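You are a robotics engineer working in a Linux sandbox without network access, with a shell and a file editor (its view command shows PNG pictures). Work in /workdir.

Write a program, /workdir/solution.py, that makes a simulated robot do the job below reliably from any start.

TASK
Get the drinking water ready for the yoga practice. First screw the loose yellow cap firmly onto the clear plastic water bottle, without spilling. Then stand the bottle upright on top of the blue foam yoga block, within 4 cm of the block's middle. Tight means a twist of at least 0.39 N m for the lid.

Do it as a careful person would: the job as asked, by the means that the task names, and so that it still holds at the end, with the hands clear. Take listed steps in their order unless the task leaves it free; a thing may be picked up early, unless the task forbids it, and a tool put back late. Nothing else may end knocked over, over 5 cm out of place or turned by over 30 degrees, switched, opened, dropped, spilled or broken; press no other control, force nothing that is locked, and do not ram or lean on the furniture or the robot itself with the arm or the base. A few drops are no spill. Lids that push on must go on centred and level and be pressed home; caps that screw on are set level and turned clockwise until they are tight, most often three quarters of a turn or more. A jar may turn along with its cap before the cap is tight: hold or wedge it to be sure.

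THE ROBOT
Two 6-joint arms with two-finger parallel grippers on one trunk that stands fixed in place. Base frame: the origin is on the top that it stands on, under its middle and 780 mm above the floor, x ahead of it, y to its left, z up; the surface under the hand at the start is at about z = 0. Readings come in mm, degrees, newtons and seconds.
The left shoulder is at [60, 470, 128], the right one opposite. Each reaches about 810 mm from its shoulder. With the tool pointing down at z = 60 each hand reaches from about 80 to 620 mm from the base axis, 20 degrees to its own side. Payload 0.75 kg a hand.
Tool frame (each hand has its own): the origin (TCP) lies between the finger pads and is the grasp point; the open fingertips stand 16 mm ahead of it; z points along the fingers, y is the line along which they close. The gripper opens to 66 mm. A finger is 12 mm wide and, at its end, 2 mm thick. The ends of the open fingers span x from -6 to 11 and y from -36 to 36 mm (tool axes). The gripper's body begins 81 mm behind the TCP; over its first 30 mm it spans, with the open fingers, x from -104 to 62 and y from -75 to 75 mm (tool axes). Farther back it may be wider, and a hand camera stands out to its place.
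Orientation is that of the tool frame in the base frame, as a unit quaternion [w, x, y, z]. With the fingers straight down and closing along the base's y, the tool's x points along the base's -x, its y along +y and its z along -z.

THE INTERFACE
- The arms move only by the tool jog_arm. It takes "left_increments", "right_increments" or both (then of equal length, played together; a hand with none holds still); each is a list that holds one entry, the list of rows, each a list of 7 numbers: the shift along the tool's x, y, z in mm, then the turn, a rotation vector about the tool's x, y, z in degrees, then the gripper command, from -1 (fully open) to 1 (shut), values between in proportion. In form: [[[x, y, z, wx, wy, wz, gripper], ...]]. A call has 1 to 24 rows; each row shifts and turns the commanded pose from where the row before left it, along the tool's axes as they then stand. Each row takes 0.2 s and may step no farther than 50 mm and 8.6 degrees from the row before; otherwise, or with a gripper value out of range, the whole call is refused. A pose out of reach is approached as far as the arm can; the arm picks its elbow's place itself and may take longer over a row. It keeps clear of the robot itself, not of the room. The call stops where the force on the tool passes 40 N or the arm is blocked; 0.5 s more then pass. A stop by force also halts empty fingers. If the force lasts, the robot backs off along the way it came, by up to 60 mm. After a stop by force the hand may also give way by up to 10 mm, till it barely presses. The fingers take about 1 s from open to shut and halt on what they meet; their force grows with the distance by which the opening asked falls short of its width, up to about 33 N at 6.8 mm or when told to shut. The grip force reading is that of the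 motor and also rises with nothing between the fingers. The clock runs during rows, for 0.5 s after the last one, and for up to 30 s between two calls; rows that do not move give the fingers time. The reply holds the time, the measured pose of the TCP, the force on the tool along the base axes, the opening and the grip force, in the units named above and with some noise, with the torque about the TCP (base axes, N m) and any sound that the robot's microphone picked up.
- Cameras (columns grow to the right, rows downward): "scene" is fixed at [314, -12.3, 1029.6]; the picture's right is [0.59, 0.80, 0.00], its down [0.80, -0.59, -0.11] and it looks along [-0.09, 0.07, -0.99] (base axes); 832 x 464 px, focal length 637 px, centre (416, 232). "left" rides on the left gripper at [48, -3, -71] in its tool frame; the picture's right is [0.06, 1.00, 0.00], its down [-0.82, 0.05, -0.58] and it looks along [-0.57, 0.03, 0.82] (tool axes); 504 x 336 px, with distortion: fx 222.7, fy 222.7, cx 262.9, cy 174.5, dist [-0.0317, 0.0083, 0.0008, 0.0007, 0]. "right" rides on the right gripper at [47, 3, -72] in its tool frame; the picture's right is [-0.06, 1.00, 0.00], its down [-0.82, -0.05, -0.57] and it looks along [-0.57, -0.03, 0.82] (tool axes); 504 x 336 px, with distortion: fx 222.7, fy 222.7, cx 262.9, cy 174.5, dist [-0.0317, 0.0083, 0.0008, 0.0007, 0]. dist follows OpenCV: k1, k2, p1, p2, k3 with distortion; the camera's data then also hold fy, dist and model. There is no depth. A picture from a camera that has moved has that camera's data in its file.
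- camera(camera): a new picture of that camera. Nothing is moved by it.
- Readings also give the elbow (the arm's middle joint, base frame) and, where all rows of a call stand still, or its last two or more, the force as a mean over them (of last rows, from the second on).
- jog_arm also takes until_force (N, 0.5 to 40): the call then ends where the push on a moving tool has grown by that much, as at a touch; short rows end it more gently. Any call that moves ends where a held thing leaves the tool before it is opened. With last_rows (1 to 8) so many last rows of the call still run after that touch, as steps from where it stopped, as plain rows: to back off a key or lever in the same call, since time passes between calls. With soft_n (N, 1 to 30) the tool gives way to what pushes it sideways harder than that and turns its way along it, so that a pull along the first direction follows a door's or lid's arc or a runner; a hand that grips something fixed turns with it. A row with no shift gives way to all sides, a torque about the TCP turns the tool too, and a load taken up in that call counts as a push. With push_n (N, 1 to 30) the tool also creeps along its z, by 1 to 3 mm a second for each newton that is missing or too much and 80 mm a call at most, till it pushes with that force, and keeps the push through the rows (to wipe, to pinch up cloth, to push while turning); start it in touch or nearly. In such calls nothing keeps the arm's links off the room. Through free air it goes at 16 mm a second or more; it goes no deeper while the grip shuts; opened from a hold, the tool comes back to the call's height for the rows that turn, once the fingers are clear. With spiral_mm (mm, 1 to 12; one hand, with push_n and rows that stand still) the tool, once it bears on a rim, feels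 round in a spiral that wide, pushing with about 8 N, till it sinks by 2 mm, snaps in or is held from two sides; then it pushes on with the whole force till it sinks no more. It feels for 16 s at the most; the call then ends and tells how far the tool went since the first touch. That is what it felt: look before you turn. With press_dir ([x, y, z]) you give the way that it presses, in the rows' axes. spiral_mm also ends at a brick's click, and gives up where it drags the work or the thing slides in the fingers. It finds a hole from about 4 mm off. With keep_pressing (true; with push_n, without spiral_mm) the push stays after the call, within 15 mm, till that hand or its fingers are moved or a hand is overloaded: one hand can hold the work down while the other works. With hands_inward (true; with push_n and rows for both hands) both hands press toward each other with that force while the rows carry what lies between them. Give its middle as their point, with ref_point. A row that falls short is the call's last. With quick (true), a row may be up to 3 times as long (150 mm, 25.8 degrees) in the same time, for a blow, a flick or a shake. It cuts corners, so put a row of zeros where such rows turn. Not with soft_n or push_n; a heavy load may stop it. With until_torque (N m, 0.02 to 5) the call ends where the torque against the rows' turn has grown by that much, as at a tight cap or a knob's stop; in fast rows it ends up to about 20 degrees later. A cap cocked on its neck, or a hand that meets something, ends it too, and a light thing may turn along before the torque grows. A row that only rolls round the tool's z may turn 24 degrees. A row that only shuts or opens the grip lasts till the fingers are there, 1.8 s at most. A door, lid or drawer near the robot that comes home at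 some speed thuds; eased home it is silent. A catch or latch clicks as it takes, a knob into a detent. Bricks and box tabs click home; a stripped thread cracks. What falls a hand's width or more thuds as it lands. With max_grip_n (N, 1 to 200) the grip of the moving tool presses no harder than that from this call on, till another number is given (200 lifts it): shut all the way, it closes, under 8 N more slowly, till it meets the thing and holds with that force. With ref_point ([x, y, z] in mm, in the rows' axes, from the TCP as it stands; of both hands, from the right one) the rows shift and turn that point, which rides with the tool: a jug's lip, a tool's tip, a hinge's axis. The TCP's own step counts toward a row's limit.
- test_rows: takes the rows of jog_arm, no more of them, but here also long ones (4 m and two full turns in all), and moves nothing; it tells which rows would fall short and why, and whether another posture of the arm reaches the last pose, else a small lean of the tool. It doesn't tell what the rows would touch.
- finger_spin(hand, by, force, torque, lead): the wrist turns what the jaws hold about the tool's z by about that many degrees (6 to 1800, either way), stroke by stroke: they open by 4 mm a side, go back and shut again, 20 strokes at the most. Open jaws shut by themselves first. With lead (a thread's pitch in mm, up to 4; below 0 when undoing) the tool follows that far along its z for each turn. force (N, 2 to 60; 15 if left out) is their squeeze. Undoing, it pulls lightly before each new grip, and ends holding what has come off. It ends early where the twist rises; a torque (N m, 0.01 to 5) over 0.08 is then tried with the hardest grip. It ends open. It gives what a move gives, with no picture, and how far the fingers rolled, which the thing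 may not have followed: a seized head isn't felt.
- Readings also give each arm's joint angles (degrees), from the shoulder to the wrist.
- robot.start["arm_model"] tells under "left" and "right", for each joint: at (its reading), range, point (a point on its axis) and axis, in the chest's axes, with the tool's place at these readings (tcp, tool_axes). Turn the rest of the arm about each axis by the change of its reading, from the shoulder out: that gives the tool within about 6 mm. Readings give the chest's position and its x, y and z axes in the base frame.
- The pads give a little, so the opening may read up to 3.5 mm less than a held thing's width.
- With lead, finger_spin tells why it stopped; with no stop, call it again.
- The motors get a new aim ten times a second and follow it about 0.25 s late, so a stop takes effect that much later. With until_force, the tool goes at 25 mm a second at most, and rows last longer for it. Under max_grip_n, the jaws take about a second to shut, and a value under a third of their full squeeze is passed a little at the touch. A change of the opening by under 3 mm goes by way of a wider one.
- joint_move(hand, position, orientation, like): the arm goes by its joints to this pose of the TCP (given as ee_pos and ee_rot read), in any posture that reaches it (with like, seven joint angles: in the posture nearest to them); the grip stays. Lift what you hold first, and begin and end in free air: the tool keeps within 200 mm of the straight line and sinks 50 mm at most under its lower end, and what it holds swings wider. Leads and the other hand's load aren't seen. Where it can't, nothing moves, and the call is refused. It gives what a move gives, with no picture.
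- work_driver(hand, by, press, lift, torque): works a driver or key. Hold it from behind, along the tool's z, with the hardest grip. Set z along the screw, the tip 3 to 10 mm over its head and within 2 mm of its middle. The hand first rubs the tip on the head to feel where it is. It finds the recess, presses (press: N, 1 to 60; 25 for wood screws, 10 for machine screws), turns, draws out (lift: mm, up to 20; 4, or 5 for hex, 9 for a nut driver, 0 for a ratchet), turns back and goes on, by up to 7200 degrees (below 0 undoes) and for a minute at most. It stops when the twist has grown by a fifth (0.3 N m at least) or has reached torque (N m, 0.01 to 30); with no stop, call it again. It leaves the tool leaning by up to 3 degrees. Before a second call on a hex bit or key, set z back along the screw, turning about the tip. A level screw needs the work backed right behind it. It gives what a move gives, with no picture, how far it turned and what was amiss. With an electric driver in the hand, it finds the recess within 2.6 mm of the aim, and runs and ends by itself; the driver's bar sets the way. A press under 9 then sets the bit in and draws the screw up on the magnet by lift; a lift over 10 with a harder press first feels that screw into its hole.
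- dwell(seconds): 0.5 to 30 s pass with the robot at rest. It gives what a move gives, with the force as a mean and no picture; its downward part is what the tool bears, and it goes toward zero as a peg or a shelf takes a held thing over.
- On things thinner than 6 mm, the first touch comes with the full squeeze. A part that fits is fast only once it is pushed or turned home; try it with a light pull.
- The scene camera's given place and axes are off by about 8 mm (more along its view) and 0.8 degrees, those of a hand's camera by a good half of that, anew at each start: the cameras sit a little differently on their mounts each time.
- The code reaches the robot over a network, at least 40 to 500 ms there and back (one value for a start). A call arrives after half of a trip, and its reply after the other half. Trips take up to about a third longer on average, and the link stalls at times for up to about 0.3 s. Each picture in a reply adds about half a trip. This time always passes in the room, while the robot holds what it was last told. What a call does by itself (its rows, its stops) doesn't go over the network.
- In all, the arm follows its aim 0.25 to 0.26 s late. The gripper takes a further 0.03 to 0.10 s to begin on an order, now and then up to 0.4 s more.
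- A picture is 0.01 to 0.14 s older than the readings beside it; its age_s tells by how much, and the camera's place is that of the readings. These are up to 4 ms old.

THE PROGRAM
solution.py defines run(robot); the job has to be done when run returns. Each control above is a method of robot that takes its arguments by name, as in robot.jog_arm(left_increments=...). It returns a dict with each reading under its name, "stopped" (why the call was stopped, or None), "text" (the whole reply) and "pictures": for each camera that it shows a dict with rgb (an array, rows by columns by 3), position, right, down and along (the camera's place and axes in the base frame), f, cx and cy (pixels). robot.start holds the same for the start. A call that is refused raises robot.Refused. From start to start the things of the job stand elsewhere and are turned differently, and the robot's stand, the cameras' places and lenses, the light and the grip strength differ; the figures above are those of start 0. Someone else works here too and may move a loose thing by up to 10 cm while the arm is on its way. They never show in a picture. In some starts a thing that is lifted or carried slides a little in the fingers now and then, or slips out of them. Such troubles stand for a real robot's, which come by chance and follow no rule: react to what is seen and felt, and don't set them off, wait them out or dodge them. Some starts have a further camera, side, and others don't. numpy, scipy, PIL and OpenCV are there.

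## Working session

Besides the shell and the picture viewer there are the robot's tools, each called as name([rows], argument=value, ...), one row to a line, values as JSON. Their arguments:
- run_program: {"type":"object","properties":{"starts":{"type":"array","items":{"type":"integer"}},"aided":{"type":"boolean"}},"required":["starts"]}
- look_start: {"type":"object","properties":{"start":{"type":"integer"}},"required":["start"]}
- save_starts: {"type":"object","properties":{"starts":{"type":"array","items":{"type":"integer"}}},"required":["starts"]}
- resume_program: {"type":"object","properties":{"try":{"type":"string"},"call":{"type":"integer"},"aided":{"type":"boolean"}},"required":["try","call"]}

Start 0 reads:
t: 0.0
left_ee_pos: [274.4, 95.7, 319.7]
left_ee_rot: [-0.003, 0.0, 1.0, 0.005]
left_contact_force: [1.0, -0.3, 0.3]
left_moment: [-0.02, 0.02, 0.03]
left_width: 65.9
left_finger_force: 0.0
left_joint angles: [60.2, 21.4, 0.0, 42.1, 0.0, 117.1, 60.2]
left_elbow: [143.0, 326.6, 385.7]
right_ee_pos: [272.1, -101.7, 319.4]
right_ee_rot: [-0.002, 0.0, 1.0, -0.004]
right_contact_force: [-0.1, 0.1, 1.2]
right_moment: [-0.02, 0.0, 0.04]
right_width: 66.2
right_finger_force: 0.1
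right_joint angles: [60.1, 19.4, 0.0, 45.3, 0.1, 115.9, 60.0]
right_elbow: [137.3, -335.3, 393.7]
chest position: [-0.1, -0.1, 127.9]
chest axes: [[1.0, -0.0002, 0.0], [0.0002, 1.0, 0.0], [0.0, 0.0, 1.0]]
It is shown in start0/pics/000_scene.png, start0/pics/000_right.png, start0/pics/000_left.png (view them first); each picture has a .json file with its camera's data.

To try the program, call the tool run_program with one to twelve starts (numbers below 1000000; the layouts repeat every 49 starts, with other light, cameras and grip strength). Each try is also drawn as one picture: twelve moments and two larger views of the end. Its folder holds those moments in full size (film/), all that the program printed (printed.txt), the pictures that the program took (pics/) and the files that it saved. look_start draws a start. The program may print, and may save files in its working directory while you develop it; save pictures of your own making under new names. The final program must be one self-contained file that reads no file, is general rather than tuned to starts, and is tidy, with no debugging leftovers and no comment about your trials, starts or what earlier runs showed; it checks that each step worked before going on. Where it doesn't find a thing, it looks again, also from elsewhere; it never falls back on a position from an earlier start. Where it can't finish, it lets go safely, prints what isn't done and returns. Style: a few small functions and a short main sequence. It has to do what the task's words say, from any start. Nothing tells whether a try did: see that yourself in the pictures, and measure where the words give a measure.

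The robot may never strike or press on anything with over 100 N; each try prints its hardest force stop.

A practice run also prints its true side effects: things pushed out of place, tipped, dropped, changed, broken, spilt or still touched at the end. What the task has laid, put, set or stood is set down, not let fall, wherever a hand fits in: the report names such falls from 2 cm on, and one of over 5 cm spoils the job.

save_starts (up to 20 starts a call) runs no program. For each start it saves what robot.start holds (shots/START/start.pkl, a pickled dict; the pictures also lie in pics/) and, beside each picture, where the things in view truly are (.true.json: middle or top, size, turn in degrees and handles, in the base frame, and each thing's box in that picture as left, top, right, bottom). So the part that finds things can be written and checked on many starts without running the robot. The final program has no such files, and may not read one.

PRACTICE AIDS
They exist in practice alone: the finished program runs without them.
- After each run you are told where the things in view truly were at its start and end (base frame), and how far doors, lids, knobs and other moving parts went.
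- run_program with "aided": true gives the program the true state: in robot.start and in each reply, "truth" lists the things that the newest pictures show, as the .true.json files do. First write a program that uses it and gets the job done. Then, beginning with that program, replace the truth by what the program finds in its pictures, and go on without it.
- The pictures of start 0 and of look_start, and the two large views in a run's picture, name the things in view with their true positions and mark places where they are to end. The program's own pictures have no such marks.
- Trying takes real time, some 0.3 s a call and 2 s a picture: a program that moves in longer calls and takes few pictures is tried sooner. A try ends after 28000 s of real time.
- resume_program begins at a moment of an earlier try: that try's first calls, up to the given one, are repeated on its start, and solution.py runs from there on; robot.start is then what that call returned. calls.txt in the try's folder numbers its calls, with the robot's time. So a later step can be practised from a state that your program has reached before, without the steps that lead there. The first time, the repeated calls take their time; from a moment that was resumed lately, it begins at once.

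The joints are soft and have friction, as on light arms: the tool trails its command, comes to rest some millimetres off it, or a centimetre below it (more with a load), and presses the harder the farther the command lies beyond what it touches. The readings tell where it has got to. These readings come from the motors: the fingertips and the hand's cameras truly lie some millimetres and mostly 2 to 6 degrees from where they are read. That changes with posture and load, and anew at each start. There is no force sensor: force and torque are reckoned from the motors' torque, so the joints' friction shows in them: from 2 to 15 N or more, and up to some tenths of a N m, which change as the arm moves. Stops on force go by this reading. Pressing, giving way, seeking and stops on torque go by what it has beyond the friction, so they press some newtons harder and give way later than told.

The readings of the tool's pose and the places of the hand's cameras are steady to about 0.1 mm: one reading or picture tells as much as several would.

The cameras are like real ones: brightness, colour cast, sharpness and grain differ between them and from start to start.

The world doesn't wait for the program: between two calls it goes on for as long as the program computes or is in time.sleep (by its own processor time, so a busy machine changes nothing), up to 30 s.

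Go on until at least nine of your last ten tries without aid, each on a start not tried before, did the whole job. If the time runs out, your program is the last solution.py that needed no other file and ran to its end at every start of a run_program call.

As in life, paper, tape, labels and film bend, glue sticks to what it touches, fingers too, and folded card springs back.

```bash
cd /workdir; ls -laR . | head -50; cat start0/pics/*.json; nproc; free -g; python3 -c "import cv2, scipy, numpy; print(cv2.__version__, scipy.__version__, numpy.__version__)"
```

```text
.:
total 16
drwxr-xr-x  4 agent agent 4096 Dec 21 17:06 .
drwxr-xr-x 22 root  root  4096 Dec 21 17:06 ..
drwxr-xr-x  2 agent agent 4096 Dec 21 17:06 pics
drwxr-xr-x  3 agent agent 4096 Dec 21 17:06 start0

./pics:
total 8
drwxr-xr-x 2 agent agent 4096 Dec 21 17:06 .
drwxr-xr-x 4 agent agent 4096 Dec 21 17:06 ..

./start0:
total 12
drwxr-xr-x 3 agent agent 4096 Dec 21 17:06 .
drwxr-xr-x 4 agent agent 4096 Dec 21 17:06 ..
drwxr-xr-x 2 agent agent 4096 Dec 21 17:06 pics

./start0/pics:
total 1044
drwxr-xr-x 2 agent agent   4096 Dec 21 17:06 .
drwxr-xr-x 3 agent agent   4096 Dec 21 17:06 ..
-rw-r--r-- 1 agent agent    272 Jan  1  1970 000_left.json
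-rw-r--r-- 1 agent agent 205098 Jan  1  1970 000_left.png
-rw-r--r-- 1 agent agent    273 Jan  1  1970 000_right.json
-rw-r--r-- 1 agent agent 191141 Jan  1  1970 000_right.png
-rw-r--r-- 1 agent agent    193 Jan  1  1970 000_scene.json
-rw-r--r-- 1 agent agent 644373 Jan  1  1970 000_scene.png
{"position": [227.0, 92.2, 392.1], "right": [-0.0611, 0.9981, 0.0102], "down": [0.8185, 0.0443, 0.5727], "along": [0.5712, 0.0434, -0.8197], "f": 222.7, "cx": 262.9, "cy": 174.5, "fy": 222.7, "dist": [-0.0317, 0.0083, 0.0008, 0.0007, 0], "model": "radial", "age_s": 0.022}{"position": [225.9, -98.9, 392.3], "right": [0.0583, 0.9983, -0.0091], "down": [0.8191, -0.0426, 0.572], "along": [0.5707, -0.0408, -0.8202], "f": 222.7, "cx": 262.9, "cy": 174.5, "fy": 222.7, "dist": [-0.0317, 0.0083, 0.0008, 0.0007, 0], "model": "radial", "age_s": 0.05}{"position": [314.0, -12.3, 1029.6], "right": [0.5939, 0.8045, 0.0], "down": [0.7992, -0.59, -0.1149], "along": [-0.0924, 0.0682, -0.9934], "f": 637.4, "cx": 416.0, "cy": 232.0, "age_s": 0.114}2
               total        used        free      shared  buff/cache   available
Mem:               3           0           3           0           0           3
Swap:              0           0           0
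4.12.0 1.16.1 2.3.5
```

View /workdir/start0/pics/000_scene.png

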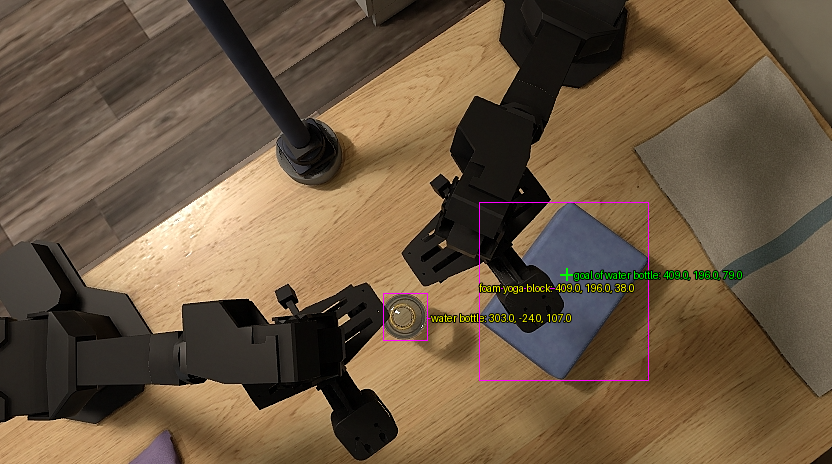

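View /workdir/start0/pics/000_left.png

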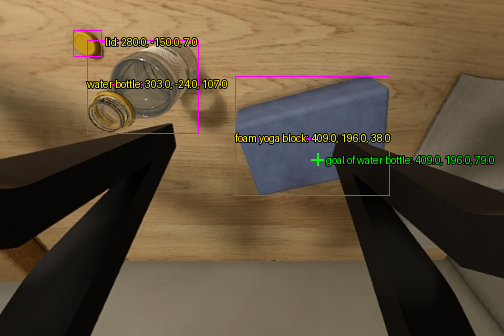

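View /workdir/start0/pics/000_right.png

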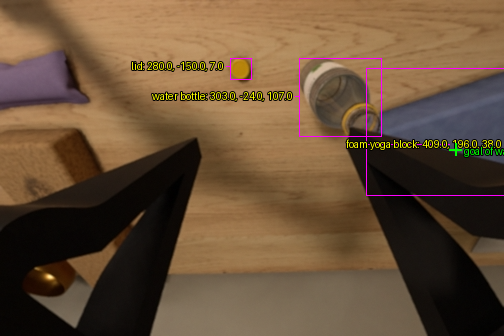

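save_starts(starts=[0,1,2,3,4,5,6,7,8,9,10,11,12,13,14,15,16,17,18,19])

```text
shots/0: start.pkl, pics/000_scene.true.json, pics/000_right.true.json, pics/000_left.true.json
shots/1: start.pkl, pics/000_scene.true.json, pics/000_right.true.json, pics/000_left.true.json
shots/2: start.pkl, pics/000_scene.true.json, pics/000_right.true.json, pics/000_left.true.json
shots/3: start.pkl, pics/000_scene.true.json, pics/000_right.true.json, pics/000_left.true.json, pics/000_side.true.json
shots/4: start.pkl, pics/000_scene.true.json, pics/000_right.true.json, pics/000_left.true.json
shots/5: start.pkl, pics/000_scene.true.json, pics/000_right.true.json, pics/000_left.true.json, pics/000_side.true.json
shots/6: start.pkl, pics/000_scene.true.json, pics/000_right.true.json, pics/000_left.true.json
shots/7: start.pkl, pics/000_scene.true.json, pics/000_right.true.json, pics/000_left.true.json
shots/8: start.pkl, pics/000_scene.true.json, pics/000_right.true.json, pics/000_left.true.json, pics/000_side.true.json
shots/9: start.pkl, pics/000_scene.true.json, pics/000_right.true.json, pics/000_left.true.json, pics/000_side.true.json
shots/10: start.pkl, pics/000_scene.true.json, pics/000_right.true.json, pics/000_left.true.json
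shots/11: start.pkl, pics/000_scene.true.json, pics/000_right.true.json, pics/000_left.true.json
shots/12: start.pkl, pics/000_scene.true.json, pics/000_right.true.json, pics/000_left.true.json
shots/13: start.pkl, pics/000_scene.true.json, pics/000_right.true.json, pics/000_left.true.json
shots/14: start.pkl, pics/000_scene.true.json, pics/000_right.true.json, pics/000_left.true.json, pics/000_side.true.json
shots/15: start.pkl, pics/000_scene.true.json, pics/000_right.true.json, pics/000_left.true.json
shots/16: start.pkl, pics/000_scene.true.json, pics/000_right.true.json, pics/000_left.true.json
shots/17: start.pkl, pics/000_scene.true.json, pics/000_right.true.json, pics/000_left.true.json
shots/18: start.pkl, pics/000_scene.true.json, pics/000_right.true.json, pics/000_left.true.json, pics/000_side.true.json
shots/19: start.pkl, pics/000_scene.true.json, pics/000_right.true.json, pics/000_left.true.json, pics/000_side.true.json
```

look_start(start=1)

```text
t: 0.0
left_ee_pos: [263.9, 121.6, 319.7]
left_ee_rot: [-0.002, 0.0, 1.0, 0.004]
left_contact_force: [0.3, -0.4, 0.1]
left_moment: [0.02, 0.05, -0.02]
left_width: 66.0
left_finger_force: 0.2
left_joint angles: [59.7, 13.5, 0.0, 54.2, -0.1, 112.9, 59.6]
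left_elbow: [124.7, 357.5, 405.6]
right_ee_pos: [262.0, -123.5, 319.5]
right_ee_rot: [-0.003, -0.001, 1.0, -0.004]
right_contact_force: [-0.8, 0.1, -0.2]
right_moment: [-0.02, 0.01, -0.02]
right_width: 66.0
right_finger_force: 0.0
right_joint angles: [59.7, 12.9, 0.0, 55.2, 0.0, 112.6, 59.6]
right_elbow: [123.0, -360.1, 405.0]
chest position: [0.1, 0.0, 127.9]
chest axes: [[1.0, 0.0, 0.0], [0.0, 1.0, 0.0], [0.0, 0.0, 1.0]]
pictures: runs/002_start1/pics/000_scene.png, runs/002_start1/pics/000_right.png, runs/002_start1/pics/000_left.png
```

```bash
cd /workdir; ls -R shots/0 shots/3 runs; for f in shots/0/pics/*.true.json; do echo $f; cat $f; echo; done; python3 -c "
import pickle
d=pickle.load(open('shots/3/start.pkl','rb'))
for k,v in d.items():
    if k=='pictures':
        for c,p in v.items(): print(c,{a:(b if a!='rgb' else b.shape) for a,b in p.items()})
    else: print(k,repr(v))
"
```

```text
runs:
002_start1

runs/002_start1:
pics

runs/002_start1/pics:
000_left.json
000_left.png
000_right.json
000_right.png
000_scene.json
000_scene.png

shots/0:
pics
start.pkl

shots/0/pics:
000_left.json
000_left.png
000_left.true.json
000_right.json
000_right.png
000_right.true.json
000_scene.json
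000_scene.png
000_scene.true.json

shots/3:
pics
start.pkl

shots/3/pics:
000_left.json
000_left.png
000_left.true.json
000_right.json
000_right.png
000_right.true.json
000_scene.json
000_scene.png
000_scene.true.json
000_side.json
000_side.png
000_side.true.json
shots/0/pics/000_left.true.json
{"time_s": 0.0, "things": [{"name": "water bottle", "centre": [303.0, -24.0, 107.0], "size": [64.0, 64.0, 213.0], "yaw": 123.0, "tilt": 0, "foot_top_z": [0.0, 213.0], "box": [87, 40, 198, 133]}, {"name": "foam yoga block", "centre": [409.0, 196.0, 38.0], "size": [228.0, 150.0, 76.0], "yaw": -73.0, "tilt": 0, "foot_top_z": [0.0, 76.0], "box": [235, 76, 389, 195]}, {"name": "lid", "centre": [280.0, -150.0, 7.0], "size": [32.0, 32.0, 13.0], "yaw": -90.0, "tilt": 0, "foot_top_z": [0.0, 13.0], "box": [73, 30, 101, 56]}]}
shots/0/pics/000_right.true.json
{"time_s": 0.0, "things": [{"name": "water bottle", "centre": [303.0, -24.0, 107.0], "size": [64.0, 64.0, 213.0], "yaw": 123.0, "tilt": 0, "foot_top_z": [0.0, 213.0], "box": [299, 58, 381, 136]}, {"name": "foam yoga block", "centre": [409.0, 196.0, 38.0], "size": [228.0, 150.0, 76.0], "yaw": -73.0, "tilt": 0, "foot_top_z": [0.0, 76.0], "box": [366, 68, 532, 195]}, {"name": "lid", "centre": [280.0, -150.0, 7.0], "size": [32.0, 32.0, 13.0], "yaw": -90.0, "tilt": 0, "foot_top_z": [0.0, 13.0], "box": [230, 58, 251, 79]}]}
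shots/0/pics/000_scene.true.json
{"time_s": 0.0, "things": [{"name": "water bottle", "centre": [303.0, -24.0, 107.0], "size": [64.0, 64.0, 213.0], "yaw": 123.0, "tilt": 0, "foot_top_z": [0.0, 213.0], "box": [383, 293, 427, 340]}, {"name": "foam yoga block", "centre": [409.0, 196.0, 38.0], "size": [228.0, 150.0, 76.0], "yaw": -73.0, "tilt": 0, "foot_top_z": [0.0, 76.0], "box": [479, 202, 648, 380]}, {"name": "lid", "centre": [280.0, -150.0, 7.0], "size": [32.0, 32.0, 13.0], "yaw": -90.0, "tilt": 0, "foot_top_z": [0.0, 13.0]}]}
stopped None
text 't: 0.0\nleft_ee_pos: [257.5, 135.1, 320.1]\nleft_ee_rot: [-0.003, 0.0, 1.0, 0.004]\nleft_contact_force: [0.8, -0.5, 0.7]\nleft_moment: [0.01, 0.05, 0.01]\nleft_width: 66.0\nleft_finger_force: 0.0\nleft_joint angles: [59.5, 10.0, 0.0, 59.3, 0.0, 111.4, 59.4]\nleft_elbow: [115.2, 372.1, 413.1]\nright_ee_pos: [268.5, -109.9, 318.6]\nright_ee_rot: [-0.004, -0.001, 1.0, -0.005]\nright_contact_force: [0.6, 0.4, 0.7]\nright_moment: [0.01, -0.03, -0.02]\nright_width: 65.8\nright_finger_force: 0.1\nright_joint angles: [59.9, 16.9, 0.0, 49.3, 0.2, 114.5, 59.7]\nright_elbow: [130.2, -344.2, 397.4]\nchest position: [0.0, 0.1, 128.0]\nchest axes: [[1.0, -0.0002, 0.0], [0.0002, 1.0, 0.0], [0.0, 0.0, 1.0]]'
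t 0.0
left_ee_pos [257.5, 135.1, 320.1]
left_ee_rot [-0.003, 0.0, 1.0, 0.004]
left_contact_force [0.8, -0.5, 0.7]
left_moment [0.01, 0.05, 0.01]
left_width 66.0
left_finger_force 0.0
left_joint angles [59.5, 10.0, 0.0, 59.3, 0.0, 111.4, 59.4]
left_elbow [115.2, 372.1, 413.1]
right_ee_pos [268.5, -109.9, 318.6]
right_ee_rot [-0.004, -0.001, 1.0, -0.005]
right_contact_force [0.6, 0.4, 0.7]
right_moment [0.01, -0.03, -0.02]
right_width 65.8
right_finger_force 0.1
right_joint angles [59.9, 16.9, 0.0, 49.3, 0.2, 114.5, 59.7]
right_elbow [130.2, -344.2, 397.4]
chest position [0.0, 0.1, 128.0]
chest axes [[1.0, -0.0002, 0.0], [0.0002, 1.0, 0.0], [0.0, 0.0, 1.0]]
scene {'position': array([-206.4,  461.3,  773.9]), 'right': array([-0.7846, -0.6201,  0.    ]), 'down': array([-0.4456,  0.5638, -0.6954]), 'along': array([ 0.4312, -0.5456, -0.7186]), 'f': 520.7, 'cx': 416.0, 'cy': 232.0, 'age_s': 0.032, 'rgb': (464, 832, 3)}
right {'position': array([ 222.6, -106.2,  392. ]), 'right': array([ 0.0567,  0.9983, -0.0108]), 'down': array([ 0.8216, -0.0405,  0.5686]), 'along': array([ 0.5673, -0.0412, -0.8225]), 'f': 222.7, 'cx': 262.9, 'cy': 174.5, 'fy': 222.7, 'dist': array([-0.0317,  0.0083,  0.0008,  0.0007,  0.    ]), 'model': 'radial', 'age_s': 0.048, 'rgb': (336, 504, 3)}
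left {'position': array([210. , 131.1, 392.4]), 'right': array([-0.0595,  0.9982,  0.0091]), 'down': array([0.8194, 0.0436, 0.5715]), 'along': array([ 0.57  ,  0.0414, -0.8206]), 'f': 222.7, 'cx': 262.9, 'cy': 174.5, 'fy': 222.7, 'dist': array([-0.0317,  0.0083,  0.0008,  0.0007,  0.    ]), 'model': 'radial', 'age_s': 0.044, 'rgb': (336, 504, 3)}
side {'position': array([   1.8, -119.9,  982.2]), 'right': array([ 0.7543, -0.6565,  0.    ]), 'down': array([-0.6422, -0.7379, -0.2078]), 'along': array([ 0.1364,  0.1567, -0.9782]), 'f': 553.4, 'cx': 297.0, 'cy': 223.9, 'fy': 553.5, 'dist': array([-0.0448,  0.0073, -0.0004, -0.001 ,  0.    ]), 'model': 'radial', 'age_s': 0.052, 'rgb': (448, 592, 3)}
arm_model {'left': {'at': [59.49, 9.96, 0.0, 59.25, 0.0, 111.42, 59.4], 'range': [[-175.0, 175.0], [-104.0, 70.0], [0.0, 0.0], [2.0, 178.0], [-175.0, 175.0], [-105.0, 126.0], [-175.0, 175.0]], 'point': [[60.0, 470.0, -48.0], [60.0, 470.0, 0.0], [60.0, 470.0, 0.0], [116.1, 374.8, 285.2], [211.0, 213.7, 356.2], [258.5, 133.2, 391.7], [257.9, 134.2, 287.0]], 'axis': [[0.0, 0.0, -1.0], [0.8615, 0.5077, 0.0], [0.0, 0.0, 0.0], [0.8615, 0.5077, 0.0], [-0.4747, 0.8054, -0.355], [0.8615, 0.5078, 0.0001], [0.0055, -0.0095, 0.9999]], 'slides': [False, False, False, False, False, False, False], 'tcp': [257.5, 135.1, 192.0], 'tool_axes': [[-1.0, 0.0007, 0.0047], [0.0007, 1.0, 0.0094], [-0.0047, 0.0095, -0.9999]]}, 'right': {'at': [59.87, 16.91, 0.0, 49.34, 0.19, 114.51, 59.75], 'range': [[-175.0, 175.0], [-104.0, 70.0], [0.0, 0.0], [2.0, 178.0], [-175.0, 175.0], [-105.0, 126.0], [-175.0, 175.0]], 'point': [[60.0, -470.0, -48.0], [60.0, -470.0, 0.0], [60.0, -470.0, 0.0], [132.4, -345.3, 269.7], [224.3, -186.9, 350.3], [270.3, -107.8, 390.6], [269.3, -108.8, 285.8]], 'axis': [[0.0, 0.0, 1.0], [-0.8649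, 0.502, 0.0], [0.0, 0.0, 0.0], [-0.8649, 0.502, 0.0], [0.4595, 0.7916, 0.4028], [-0.8655, 0.5009, 0.003], [-0.0092, -0.0099, -0.9999]], 'slides': [False, False, False, False, False, False, False], 'tcp': [268.5, -109.7, 190.8], 'tool_axes': [[-1.0, -0.0026, 0.0084], [-0.0027, 0.9999, -0.0098], [-0.0084, -0.0099, -0.9999]]}}
```

save_starts(starts=[20,21,22,23,24,25,26,27,28,29,30,31,32,33,34,35,36,37,38,39])

```text
shots/20: start.pkl, pics/000_scene.true.json, pics/000_right.true.json, pics/000_left.true.json, pics/000_side.true.json
shots/21: start.pkl, pics/000_scene.true.json, pics/000_right.true.json, pics/000_left.true.json, pics/000_side.true.json
shots/22: start.pkl, pics/000_scene.true.json, pics/000_right.true.json, pics/000_left.true.json
shots/23: start.pkl, pics/000_scene.true.json, pics/000_right.true.json, pics/000_left.true.json
shots/24: start.pkl, pics/000_scene.true.json, pics/000_right.true.json, pics/000_left.true.json
shots/25: start.pkl, pics/000_scene.true.json, pics/000_right.true.json, pics/000_left.true.json, pics/000_side.true.json
shots/26: start.pkl, pics/000_scene.true.json, pics/000_right.true.json, pics/000_left.true.json
shots/27: start.pkl, pics/000_scene.true.json, pics/000_right.true.json, pics/000_left.true.json
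shots/28: start.pkl, pics/000_scene.true.json, pics/000_right.true.json, pics/000_left.true.json
shots/29: start.pkl, pics/000_scene.true.json, pics/000_right.true.json, pics/000_left.true.json
shots/30: start.pkl, pics/000_scene.true.json, pics/000_right.true.json, pics/000_left.true.json, pics/000_side.true.json
shots/31: start.pkl, pics/000_scene.true.json, pics/000_right.true.json, pics/000_left.true.json
shots/32: start.pkl, pics/000_scene.true.json, pics/000_right.true.json, pics/000_left.true.json, pics/000_side.true.json
shots/33: start.pkl, pics/000_scene.true.json, pics/000_right.true.json, pics/000_left.true.json, pics/000_side.true.json
shots/34: start.pkl, pics/000_scene.true.json, pics/000_right.true.json, pics/000_left.true.json, pics/000_side.true.json
shots/35: start.pkl, pics/000_scene.true.json, pics/000_right.true.json, pics/000_left.true.json
shots/36: start.pkl, pics/000_scene.true.json, pics/000_right.true.json, pics/000_left.true.json
shots/37: start.pkl, pics/000_scene.true.json, pics/000_right.true.json, pics/000_left.true.json
shots/38: start.pkl, pics/000_scene.true.json, pics/000_right.true.json, pics/000_left.true.json, pics/000_side.true.json
shots/39: start.pkl, pics/000_scene.true.json, pics/000_right.true.json, pics/000_left.true.json, pics/000_side.true.json
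```

```bash
cd /workdir; mkdir -p dev; cat > dev/sheet.py <<'E'
import pickle, json, glob, numpy as np, cv2
def truth(s):
    T={}
    for f in glob.glob(f'shots/{s}/pics/*.true.json'):
        for t in json.load(open(f))['things']: T[t['name']]=t
    return T
for s in range(40):
    d=pickle.load(open(f'shots/{s}/start.pkl','rb'))
    T=truth(s)
    sc=d['scene']
    print(s, 'cam',np.round(sc['position']), sc['rgb'].shape[:2], 'side' in d, ' | '.join(f"{k[:6]} {[int(x) for x in v['centre']]} {[int(x) for x in v['size']]} {v['yaw']}" for k,v in sorted(T.items())))
for g in range(4):
    ims=[]
    for s in range(g*10,g*10+10):
        d=pickle.load(open(f'shots/{s}/start.pkl','rb'))
        im=cv2.resize(d['scene']['rgb'],(640,357),interpolation=cv2.INTER_AREA)[:,:,::-1].copy()
        cv2.putText(im,str(s),(5,25),0,0.9,(0,255,0),2); ims.append(im)
    ims+= [np.zeros_like(ims[0])]*2
    cv2.imwrite(f'dev/sheet{g}.png',np.vstack([np.hstack(ims[i:i+3]) for i in range(0,12,3)]))
E
python3 dev/sheet.py
```

```text
Traceback (most recent call last):
  File "/workdir/dev/sheet.py", line 10, in <module>
    sc=d['scene']
       ~^^^^^^^^^
KeyError: 'scene'
```

View /workdir/dev/sheet0.png

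```text
The path /workdir/dev/sheet0.png does not exist. Please provide a valid path.
```

```bash
cd /workdir; sed -i "s/d\['scene'\]/d['pictures']['scene']/g; s/'side' in d/'side' in d['pictures']/" dev/sheet.py; python3 dev/sheet.py
```

```text
0 cam [ 314.  -12. 1030.] (464, 832) False foam y [409, 196, 38] [228, 150, 76] -73.0 | lid [280, -150, 7] [32, 32, 13] -90.0 | water  [303, -24, 107] [64, 64, 213] 123.0
1 cam [ 241.   19. 1027.] (464, 832) False foam y [175, 215, 38] [228, 150, 76] 77.0 | lid [280, -200, 7] [32, 32, 13] -90.0 | water  [319, 6, 107] [64, 64, 213] -167.0
2 cam [ 292.  -96. 1344.] (464, 832) False foam y [249, 262, 38] [228, 150, 76] 104.0 | lid [230, -150, 7] [32, 32, 13] -90.0 | water  [307, -80, 107] [64, 64, 213] 121.0Traceback (most recent call last):
  File "/workdir/dev/sheet.py", line 11, in <module>
    print(s, 'cam',np.round(sc['position']), sc['rgb'].shape[:2], 'side' in d['pictures'], ' | '.join(f"{k[:6]} {[int(x) for x in v['centre']]} {[int(x) for x in v['size']]} {v['yaw']}" for k,v in sorted(T.items())))
                                                                                           ~~~~~~~~~~^^^^^^^^^^^^^^^^^^^^^^^^^^^^^^^^^^^^^^^^^^^^^^^^^^^^^^^^^^^^^^^^^^^^^^^^^^^^^^^^^^^^^^^^^^^^^^^^^^^^^^^^^^^^^^^^^^
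  File "/workdir/dev/sheet.py", line 11, in <genexpr>
    print(s, 'cam',np.round(sc['position']), sc['rgb'].shape[:2], 'side' in d['pictures'], ' | '.join(f"{k[:6]} {[int(x) for x in v['centre']]} {[int(x) for x in v['size']]} {v['yaw']}" for k,v in sorted(T.items())))
                                                                                                                                                                  ~^^^^^^^^
KeyError: 'size'
```

View /workdir/dev/sheet0.png

```text
The path /workdir/dev/sheet0.png does not exist. Please provide a valid path.
```

```bash
cd /workdir; cat shots/3/pics/*.true.json; echo; sed -i "s/for t in json.load(open(f))\['things'\]: T\[t\['name'\]\]=t/for t in json.load(open(f))['things']: T.setdefault(t['name'],{}).update(t)/; s/v\['size'\]/v.get('size',[])/; s/v\['yaw'\]/v.get('yaw')/; s/v\['centre'\]/v.get('centre',[])/" dev/sheet.py; python3 dev/sheet.py
```

```text
{"time_s": 0.0, "things": [{"name": "water bottle", "centre": [224.0, -5.0, 107.0], "size": [64.0, 64.0, 213.0], "yaw": -99.0, "tilt": 0, "foot_top_z": [0.0, 213.0], "box": [22, -3, 178, 61]}, {"name": "foam yoga block", "centre": [270.0, 208.0, 38.0], "size": [228.0, 150.0, 76.0], "yaw": -149.0, "tilt": 0, "foot_top_z": [0.0, 76.0], "box": [213, -3, 370, 161]}, {"name": "lid", "centre": [280.0, -200.0, 7.0], "size": [32.0, 32.0, 13.0], "yaw": -90.0, "tilt": 0, "foot_top_z": [0.0, 13.0], "box": [19, 44, 49, 68]}, {"name": "left prop table drawer", "centre": [322.0, 88.0, -117.0], "handles": [[-36.0, 88.0, -94.0]], "moves": "slides", "axis": [-1.0, 0.0, 0.0], "now": 0.0, "shut_open": [0.0, 705.0]}]}{"time_s": 0.0, "things": [{"name": "water bottle", "centre": [224.0, -5.0, 107.0], "size": [64.0, 64.0, 213.0], "yaw": -99.0, "tilt": 0, "foot_top_z": [0.0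, 213.0], "box": [325, -3, 449, 29]}, {"name": "foam yoga block", "centre": [270.0, 208.0, 38.0], "size": [228.0, 150.0, 76.0], "yaw": -149.0, "tilt": 0, "foot_top_z": [0.0, 76.0], "box": [439, -2, 531, 125]}, {"name": "lid", "centre": [280.0, -200.0, 7.0], "size": [32.0, 32.0, 13.0], "yaw": -90.0, "tilt": 0, "foot_top_z": [0.0, 13.0], "box": [204, 46, 226, 70]}, {"name": "left prop table drawer", "centre": [322.0, 88.0, -117.0], "handles": [[-36.0, 88.0, -94.0]], "moves": "slides", "axis": [-1.0, 0.0, 0.0], "now": 0.0, "shut_open": [0.0, 705.0]}]}{"time_s": 0.0, "things": [{"name": "water bottle", "centre": [224.0, -5.0, 107.0], "size": [64.0, 64.0, 213.0], "yaw": -99.0, "tilt": 0, "foot_top_z": [0.0, 213.0], "box": [364, 195, 401, 295]}, {"name": "foam yoga block", "centre": [270.0, 208.0, 38.0], "size": [228.0, 150.0, 76.0], "yaw": -149.0, "tilt": 0, "foot_top_z": [0.0, 76.0], "box": [204, 280, 356, 390]}, {"name": "lid", "centre": [280.0, -200.0, 7.0], "size": [32.0, 32.0, 13.0], "yaw": -90.0, "tilt": 0, "foot_top_z": [0.0, 13.0], "box": [417, 207, 431, 221]}, {"name": "left prop table drawer", "centre": [322.0, 88.0, -117.0], "handles": [[-36.0, 88.0, -94.0]], "moves": "slides", "axis": [-1.0, 0.0, 0.0], "now": 0.0, "shut_open": [0.0, 705.0], "box": [460, 417, 471, 432]}]}{"time_s": 0.0, "things": [{"name": "water bottle", "centre": [224.0, -5.0, 107.0], "size": [64.0, 64.0, 213.0], "yaw": -99.0, "tilt": 0, "foot_top_z": [0.0, 213.0], "box": [331, 171, 375, 229]}, {"name": "foam yoga block", "centre": [270.0, 208.0, 38.0], "size": [228.0, 150.0, 76.0], "yaw": -149.0, "tilt": 0, "foot_top_z": [0.0, 76.0], "box": [230, 33, 345, 179]}, {"name": "lid", "centre": [280.0, -200.0, 7.0], "size": [32.0, 32.0, 13.0], "yaw": -90.0, "tilt": 0, "foot_top_z": [0.0, 13.0], "box":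 [434, 263, 454, 282]}, {"name": "left prop table drawer", "centre": [322.0, 88.0, -117.0], "handles": [[-36.0, 88.0, -94.0]], "moves": "slides", "axis": [-1.0, 0.0, 0.0], "now": 0.0, "shut_open": [0.0, 705.0]}]}
0 cam [ 314.  -12. 1030.] (464, 832) False foam y [409, 196, 38] [228, 150, 76] -73.0 | lid [280, -150, 7] [32, 32, 13] -90.0 | water  [303, -24, 107] [64, 64, 213] 123.0
1 cam [ 241.   19. 1027.] (464, 832) False foam y [175, 215, 38] [228, 150, 76] 77.0 | lid [280, -200, 7] [32, 32, 13] -90.0 | water  [319, 6, 107] [64, 64, 213] -167.0
2 cam [ 292.  -96. 1344.] (464, 832) False foam y [249, 262, 38] [228, 150, 76] 104.0 | lid [230, -150, 7] [32, 32, 13] -90.0 | water  [307, -80, 107] [64, 64, 213] 121.0
3 cam [-206.  461.  774.] (464, 832) True foam y [270, 208, 38] [228, 150, 76] -149.0 | left p [322, 88, -117] [] None | lid [280, -200, 7] [32, 32, 13] -90.0 | water  [224, -5, 107] [64, 64, 213] -99.0
4 cam [253. -38. 989.] (464, 832) False foam y [173, 187, 38] [228, 150, 76] -9.0 | lid [230, -200, 7] [32, 32, 13] -90.0 | water  [228, 7, 107] [64, 64, 213] 178.0
5 cam [ -43. -748.  731.] (464, 832) True cork y [470, -550, 38] [228, 150, 76] -2.0 | flaxse [276, -525, 12] [] None | foam y [345, 334, 38] [228, 150, 76] 0.0 | lid [280, -150, 7] [32, 32, 13] -90.0 | water  [398, 22, 107] [64, 64, 213] -88.0
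6 cam [ 279.   12. 1386.] (464, 832) False foam y [243, 270, 38] [228, 150, 76] -175.0 | lid [280, -200, 7] [32, 32, 13] -90.0 | water  [326, 3, 107] [64, 64, 213] 174.0
7 cam [300. -56. 994.] (464, 832) False foam y [334, 179, 38] [228, 150, 76] -112.0 | lid [280, -150, 7] [32, 32, 13] -90.0 | water  [282, -18, 107] [64, 64, 213] 75.0
8 cam [-94.  43. 650.] (464, 832) True foam y [177, 223, 38] [228, 150, 76] 171.0 | lid [280, -150, 7] [32, 32, 13] -90.0 | water  [269, -6, 107] [64, 64, 213] -155.0
9 cam [-79.  25. 658.] (464, 832) True cork y [470, -550, 38] [228, 150, 76] -2.0 | flaxse [276, -525, 12] [] None | foam y [398, 272, 38] [228, 150, 76] -4.0 | water  [349, 117, 107] [64, 64, 213] -50.0
10 cam [496.  28. 954.] (464, 832) False foam y [224, 148, 38] [228, 150, 76] 149.0 | lid [280, -150, 7] [32, 32, 13] -90.0 | water  [433, 32, 107] [64, 64, 213] 13.0
11 cam [ 367.  -56. 1405.] (464, 832) False foam y [191, 95, 38] [228, 150, 76] 165.0 | hand t [541, 520, 3] [] None | lid [280, -200, 7] [32, 32, 13] -90.0 | water  [374, -52, 107] [64, 64, 213] -5.0
12 cam [ 270.   90. 1374.] (464, 832) False foam y [270, 184, 38] [228, 150, 76] -36.0 | lid [230, -200, 7] [32, 32, 13] -90.0 | water  [297, -26, 107] [64, 64, 213] -179.0
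13 cam [-92.  41. 651.] (464, 832) False foam y [159, 230, 38] [228, 150, 76] 5.0 | lid [230, -200, 7] [32, 32, 13] -90.0 | water  [411, -73, 107] [64, 64, 213] 121.0
14 cam [-252. -418.  692.] (464, 832) True foam y [280, 215, 38] [228, 150, 76] -61.0 | lid [230, -200, 7] [32, 32, 13] -90.0 | water  [233, -32, 107] [64, 64, 213] -93.0
15 cam [-82.  23. 653.] (464, 832) False foam y [255, 156, 38] [228, 150, 76] 50.0 | lid [280, -200, 7] [32, 32, 13] -90.0 | water  [353, -55, 107] [64, 64, 213] 96.0
16 cam [ 228.  -98. 1359.] (464, 832) False foam y [147, 199, 38] [228, 150, 76] 110.0 | lid [230, -200, 7] [32, 32, 13] -90.0 | water  [303, -22, 107] [64, 64, 213] 96.0
17 cam [ 373. -200. 1017.] (464, 832) False flaxse [276, -575, 12] [] None | foam y [447, 173, 38] [228, 150, 76] -6.0 | hand t [541, 520, 3] [] None | lid [280, -200, 7] [32, 32, 13] -90.0 | water  [386, -212, 107] [64, 64, 213] 35.0
18 cam [ 694. -301.  773.] (464, 832) True foam y [369, 162, 38] [228, 150, 76] -2.0 | lid [230, -200, 7] [32, 32, 13] -90.0 | water  [425, -65, 107] [64, 64, 213] 47.0
19 cam [-83.  31. 655.] (464, 832) True foam y [273, 192, 38] [228, 150, 76] 94.0 | hand t [541, 520, 3] [] None | lid [280, -200, 7] [32, 32, 13] -90.0 | water  [270, -116, 107] [64, 64, 213] -80.0
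20 cam [-92. -24. 643.] (464, 832) True cork y [420, -650, 38] [228, 150, 76] -2.0 | flaxse [226, -625, 12] [] None | foam y [359, 126, 38] [228, 150, 76] 166.0 | hand t [491, 470, 3] [] None | lid [230, -250, 7] [32, 32, 13] -90.0 | water  [163, -142, 107] [64, 64, 213] -162.0
21 cam [-98.  14. 635.] (464, 832) True foam y [346, 141, 38] [228, 150, 76] 166.0 | hand t [491, 520, 3] [] None | lid [230, -200, 7] [32, 32, 13] -90.0 | water  [187, -36, 107] [64, 64, 213] -150.0
22 cam [ 179. -144. 1061.] (464, 832) False cork y [420, -550, 38] [228, 150, 76] -2.0 | flaxse [226, -525, 12] [] None | foam y [285, 98, 38] [228, 150, 76] -162.0 | hand t [491, 570, 3] [] None | lid [230, -150, 7] [32, 32, 13] -90.0 | water  [169, -74, 107] [64, 64, 213] 37.0
23 cam [ 420.  -42. 1444.] (464, 832) False foam y [409, 149, 38] [228, 150, 76] 157.0 | hand t [541, 470, 3] [] None | lid [280, -250, 7] [32, 32, 13] -90.0 | water  [329, -76, 107] [64, 64, 213] -14.0
24 cam [ 380.   -2. 1367.] (464, 832) False foam y [316, 230, 38] [228, 150, 76] 40.0 | lid [230, -150, 7] [32, 32, 13] -90.0 | water  [333, -91, 107] [64, 64, 213] 166.0
25 cam [722. 155. 893.] (464, 832) True foam y [248, 232, 38] [228, 150, 76] 120.0 | lid [280, -150, 7] [32, 32, 13] -90.0 | water  [453, -96, 107] [64, 64, 213] 106.0
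26 cam [ 326.  -39. 1371.] (464, 832) False foam y [306, 198, 38] [228, 150, 76] 108.0 | lid [280, -200, 7] [32, 32, 13] -90.0 | water  [387, -8, 107] [64, 64, 213] 146.0
27 cam [ 498.    2. 1370.] (464, 832) False foam y [191, 260, 38] [228, 150, 76] -76.0 | lid [280, -200, 7] [32, 32, 13] -90.0 | water  [416, -19, 107] [64, 64, 213] 130.0
28 cam [ 242.   33. 1398.] (464, 832) False foam y [172, 232, 38] [228, 150, 76] -28.0 | lid [280, -200, 7] [32, 32, 13] -90.0 | water  [339, -1, 107] [64, 64, 213] 46.0
29 cam [508.   4. 997.] (464, 832) False foam y [232, 261, 38] [228, 150, 76] -82.0 | lid [280, -150, 7] [32, 32, 13] -90.0 | water  [469, 17, 107] [64, 64, 213] 85.0
30 cam [-89.  45. 656.] (464, 832) True foam y [397, 184, 38] [228, 150, 76] -41.0 | lid [280, -150, 7] [32, 32, 13] -90.0 | water  [381, -30, 107] [64, 64, 213] -20.0
31 cam [ 430.  -83. 1030.] (464, 832) False foam y [254, 169, 38] [228, 150, 76] 27.0 | hand t [541, 520, 3] [] None | lid [280, -200, 7] [32, 32, 13] -90.0 | water  [444, -63, 107] [64, 64, 213] 31.0
32 cam [-78.  -0. 653.] (464, 832) True foam y [217, 171, 38] [228, 150, 76] 95.0 | hand t [541, 520, 3] [] None | lid [280, -200, 7] [32, 32, 13] -90.0 | water  [409, -106, 107] [64, 64, 213] -56.0
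33 cam [-113.   38.  633.] (464, 832) True foam y [111, 199, 38] [228, 150, 76] 27.0 | lid [230, -150, 7] [32, 32, 13] -90.0 | water  [380, 23, 107] [64, 64, 213] -74.0
34 cam [-88.  11. 643.] (464, 832) True foam y [236, 215, 38] [228, 150, 76] 69.0 | lid [280, -150, 7] [32, 32, 13] -90.0 | water  [354, -75, 107] [64, 64, 213] -79.0
35 cam [ 264. -103. 1034.] (464, 832) False foam y [378, 153, 38] [228, 150, 76] -18.0 | hand t [491, 520, 3] [] None | lid [230, -200, 7] [32, 32, 13] -90.0 | water  [190, -90, 107] [64, 64, 213] 168.0
36 cam [ 366.  -94. 1388.] (464, 832) False foam y [110, 205, 38] [228, 150, 76] -63.0 | hand t [491, 520, 3] [] None | lid [230, -200, 7] [32, 32, 13] -90.0 | water  [356, -84, 107] [64, 64, 213] -2.0
37 cam [ 557.  -56. 1352.] (464, 832) False foam y [199, 251, 38] [228, 150, 76] -12.0 | lid [280, -200, 7] [32, 32, 13] -90.0 | water  [477, -52, 107] [64, 64, 213] -173.0
38 cam [ 621. -438.  871.] (464, 832) True flaxse [276, -625, 12] [] None | foam y [345, 32, 38] [228, 150, 76] -137.0 | hand t [541, 470, 3] [] None | lid [280, -250, 7] [32, 32, 13] -90.0 | water  [369, -266, 107] [64, 64, 213] 135.0
39 cam [-74.  16. 661.] (464, 832) True foam y [440, 130, 38] [228, 150, 76] 70.0 | hand t [541, 470, 3] [] None | lid [280, -250, 7] [32, 32, 13] -90.0 | water  [356, -103, 107] [64, 64, 213] -166.0
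```

View /workdir/dev/sheet0.png

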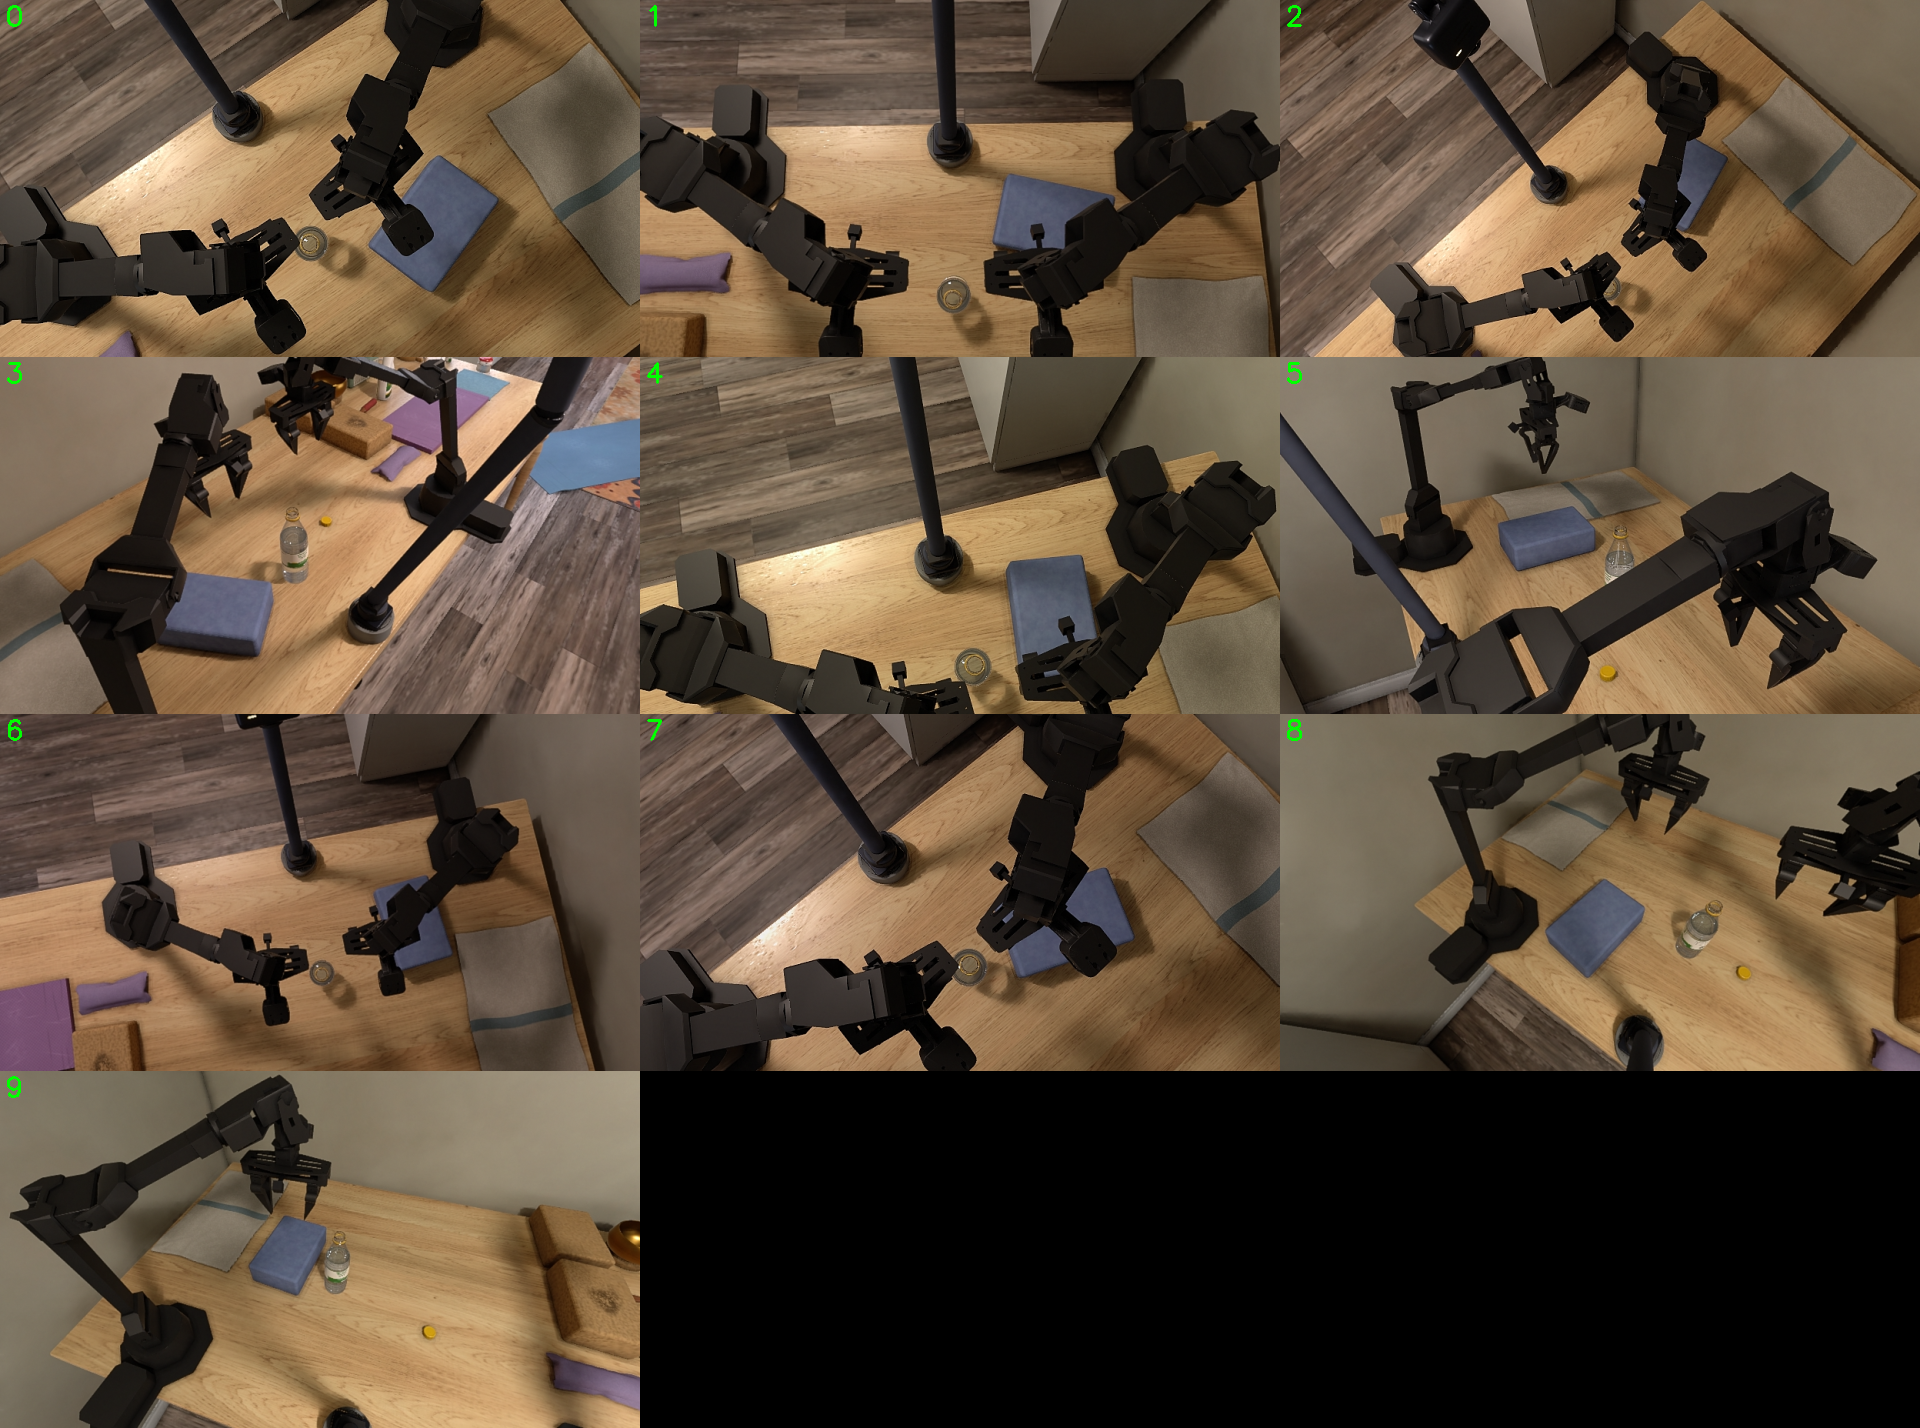

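```bash
cd /workdir; cat > dev/crop.py <<'E'
import pickle, json, glob, numpy as np, cv2
ims=[]
for s in range(40):
  for cam in ['scene','side']:
    try: T=json.load(open(f'shots/{s}/pics/000_{cam}.true.json'))['things']
    except: continue
    d=pickle.load(open(f'shots/{s}/start.pkl','rb'))
    for t in T:
        if t['name']=='water bottle' and 'box' in t:
            b=t['box']; cx,cy=(b[0]+b[2])//2,(b[1]+b[3])//2
            if b[3]-b[1]<70: continue
            im=d['pictures'][cam]['rgb'][:,:,::-1]
            im=cv2.copyMakeBorder(im,100,100,100,100,0)
            c=im[cy+100-65:cy+100+65,cx+100-40:cx+100+40]
            c=cv2.resize(c,None,fx=3,fy=3,interpolation=cv2.INTER_CUBIC)
            cv2.putText(c,f'{s}{cam}',(5,25),0,0.7,(0,255,0),2); ims.append(c)
print(len(ims))
ims=ims[:21]
while len(ims)%7: ims.append(np.zeros_like(ims[0]))
cv2.imwrite('dev/bottles.png',np.vstack([np.hstack(ims[i:i+7]) for i in range(0,len(ims),7)]))
E
python3 dev/crop.py
```

```text
17
```

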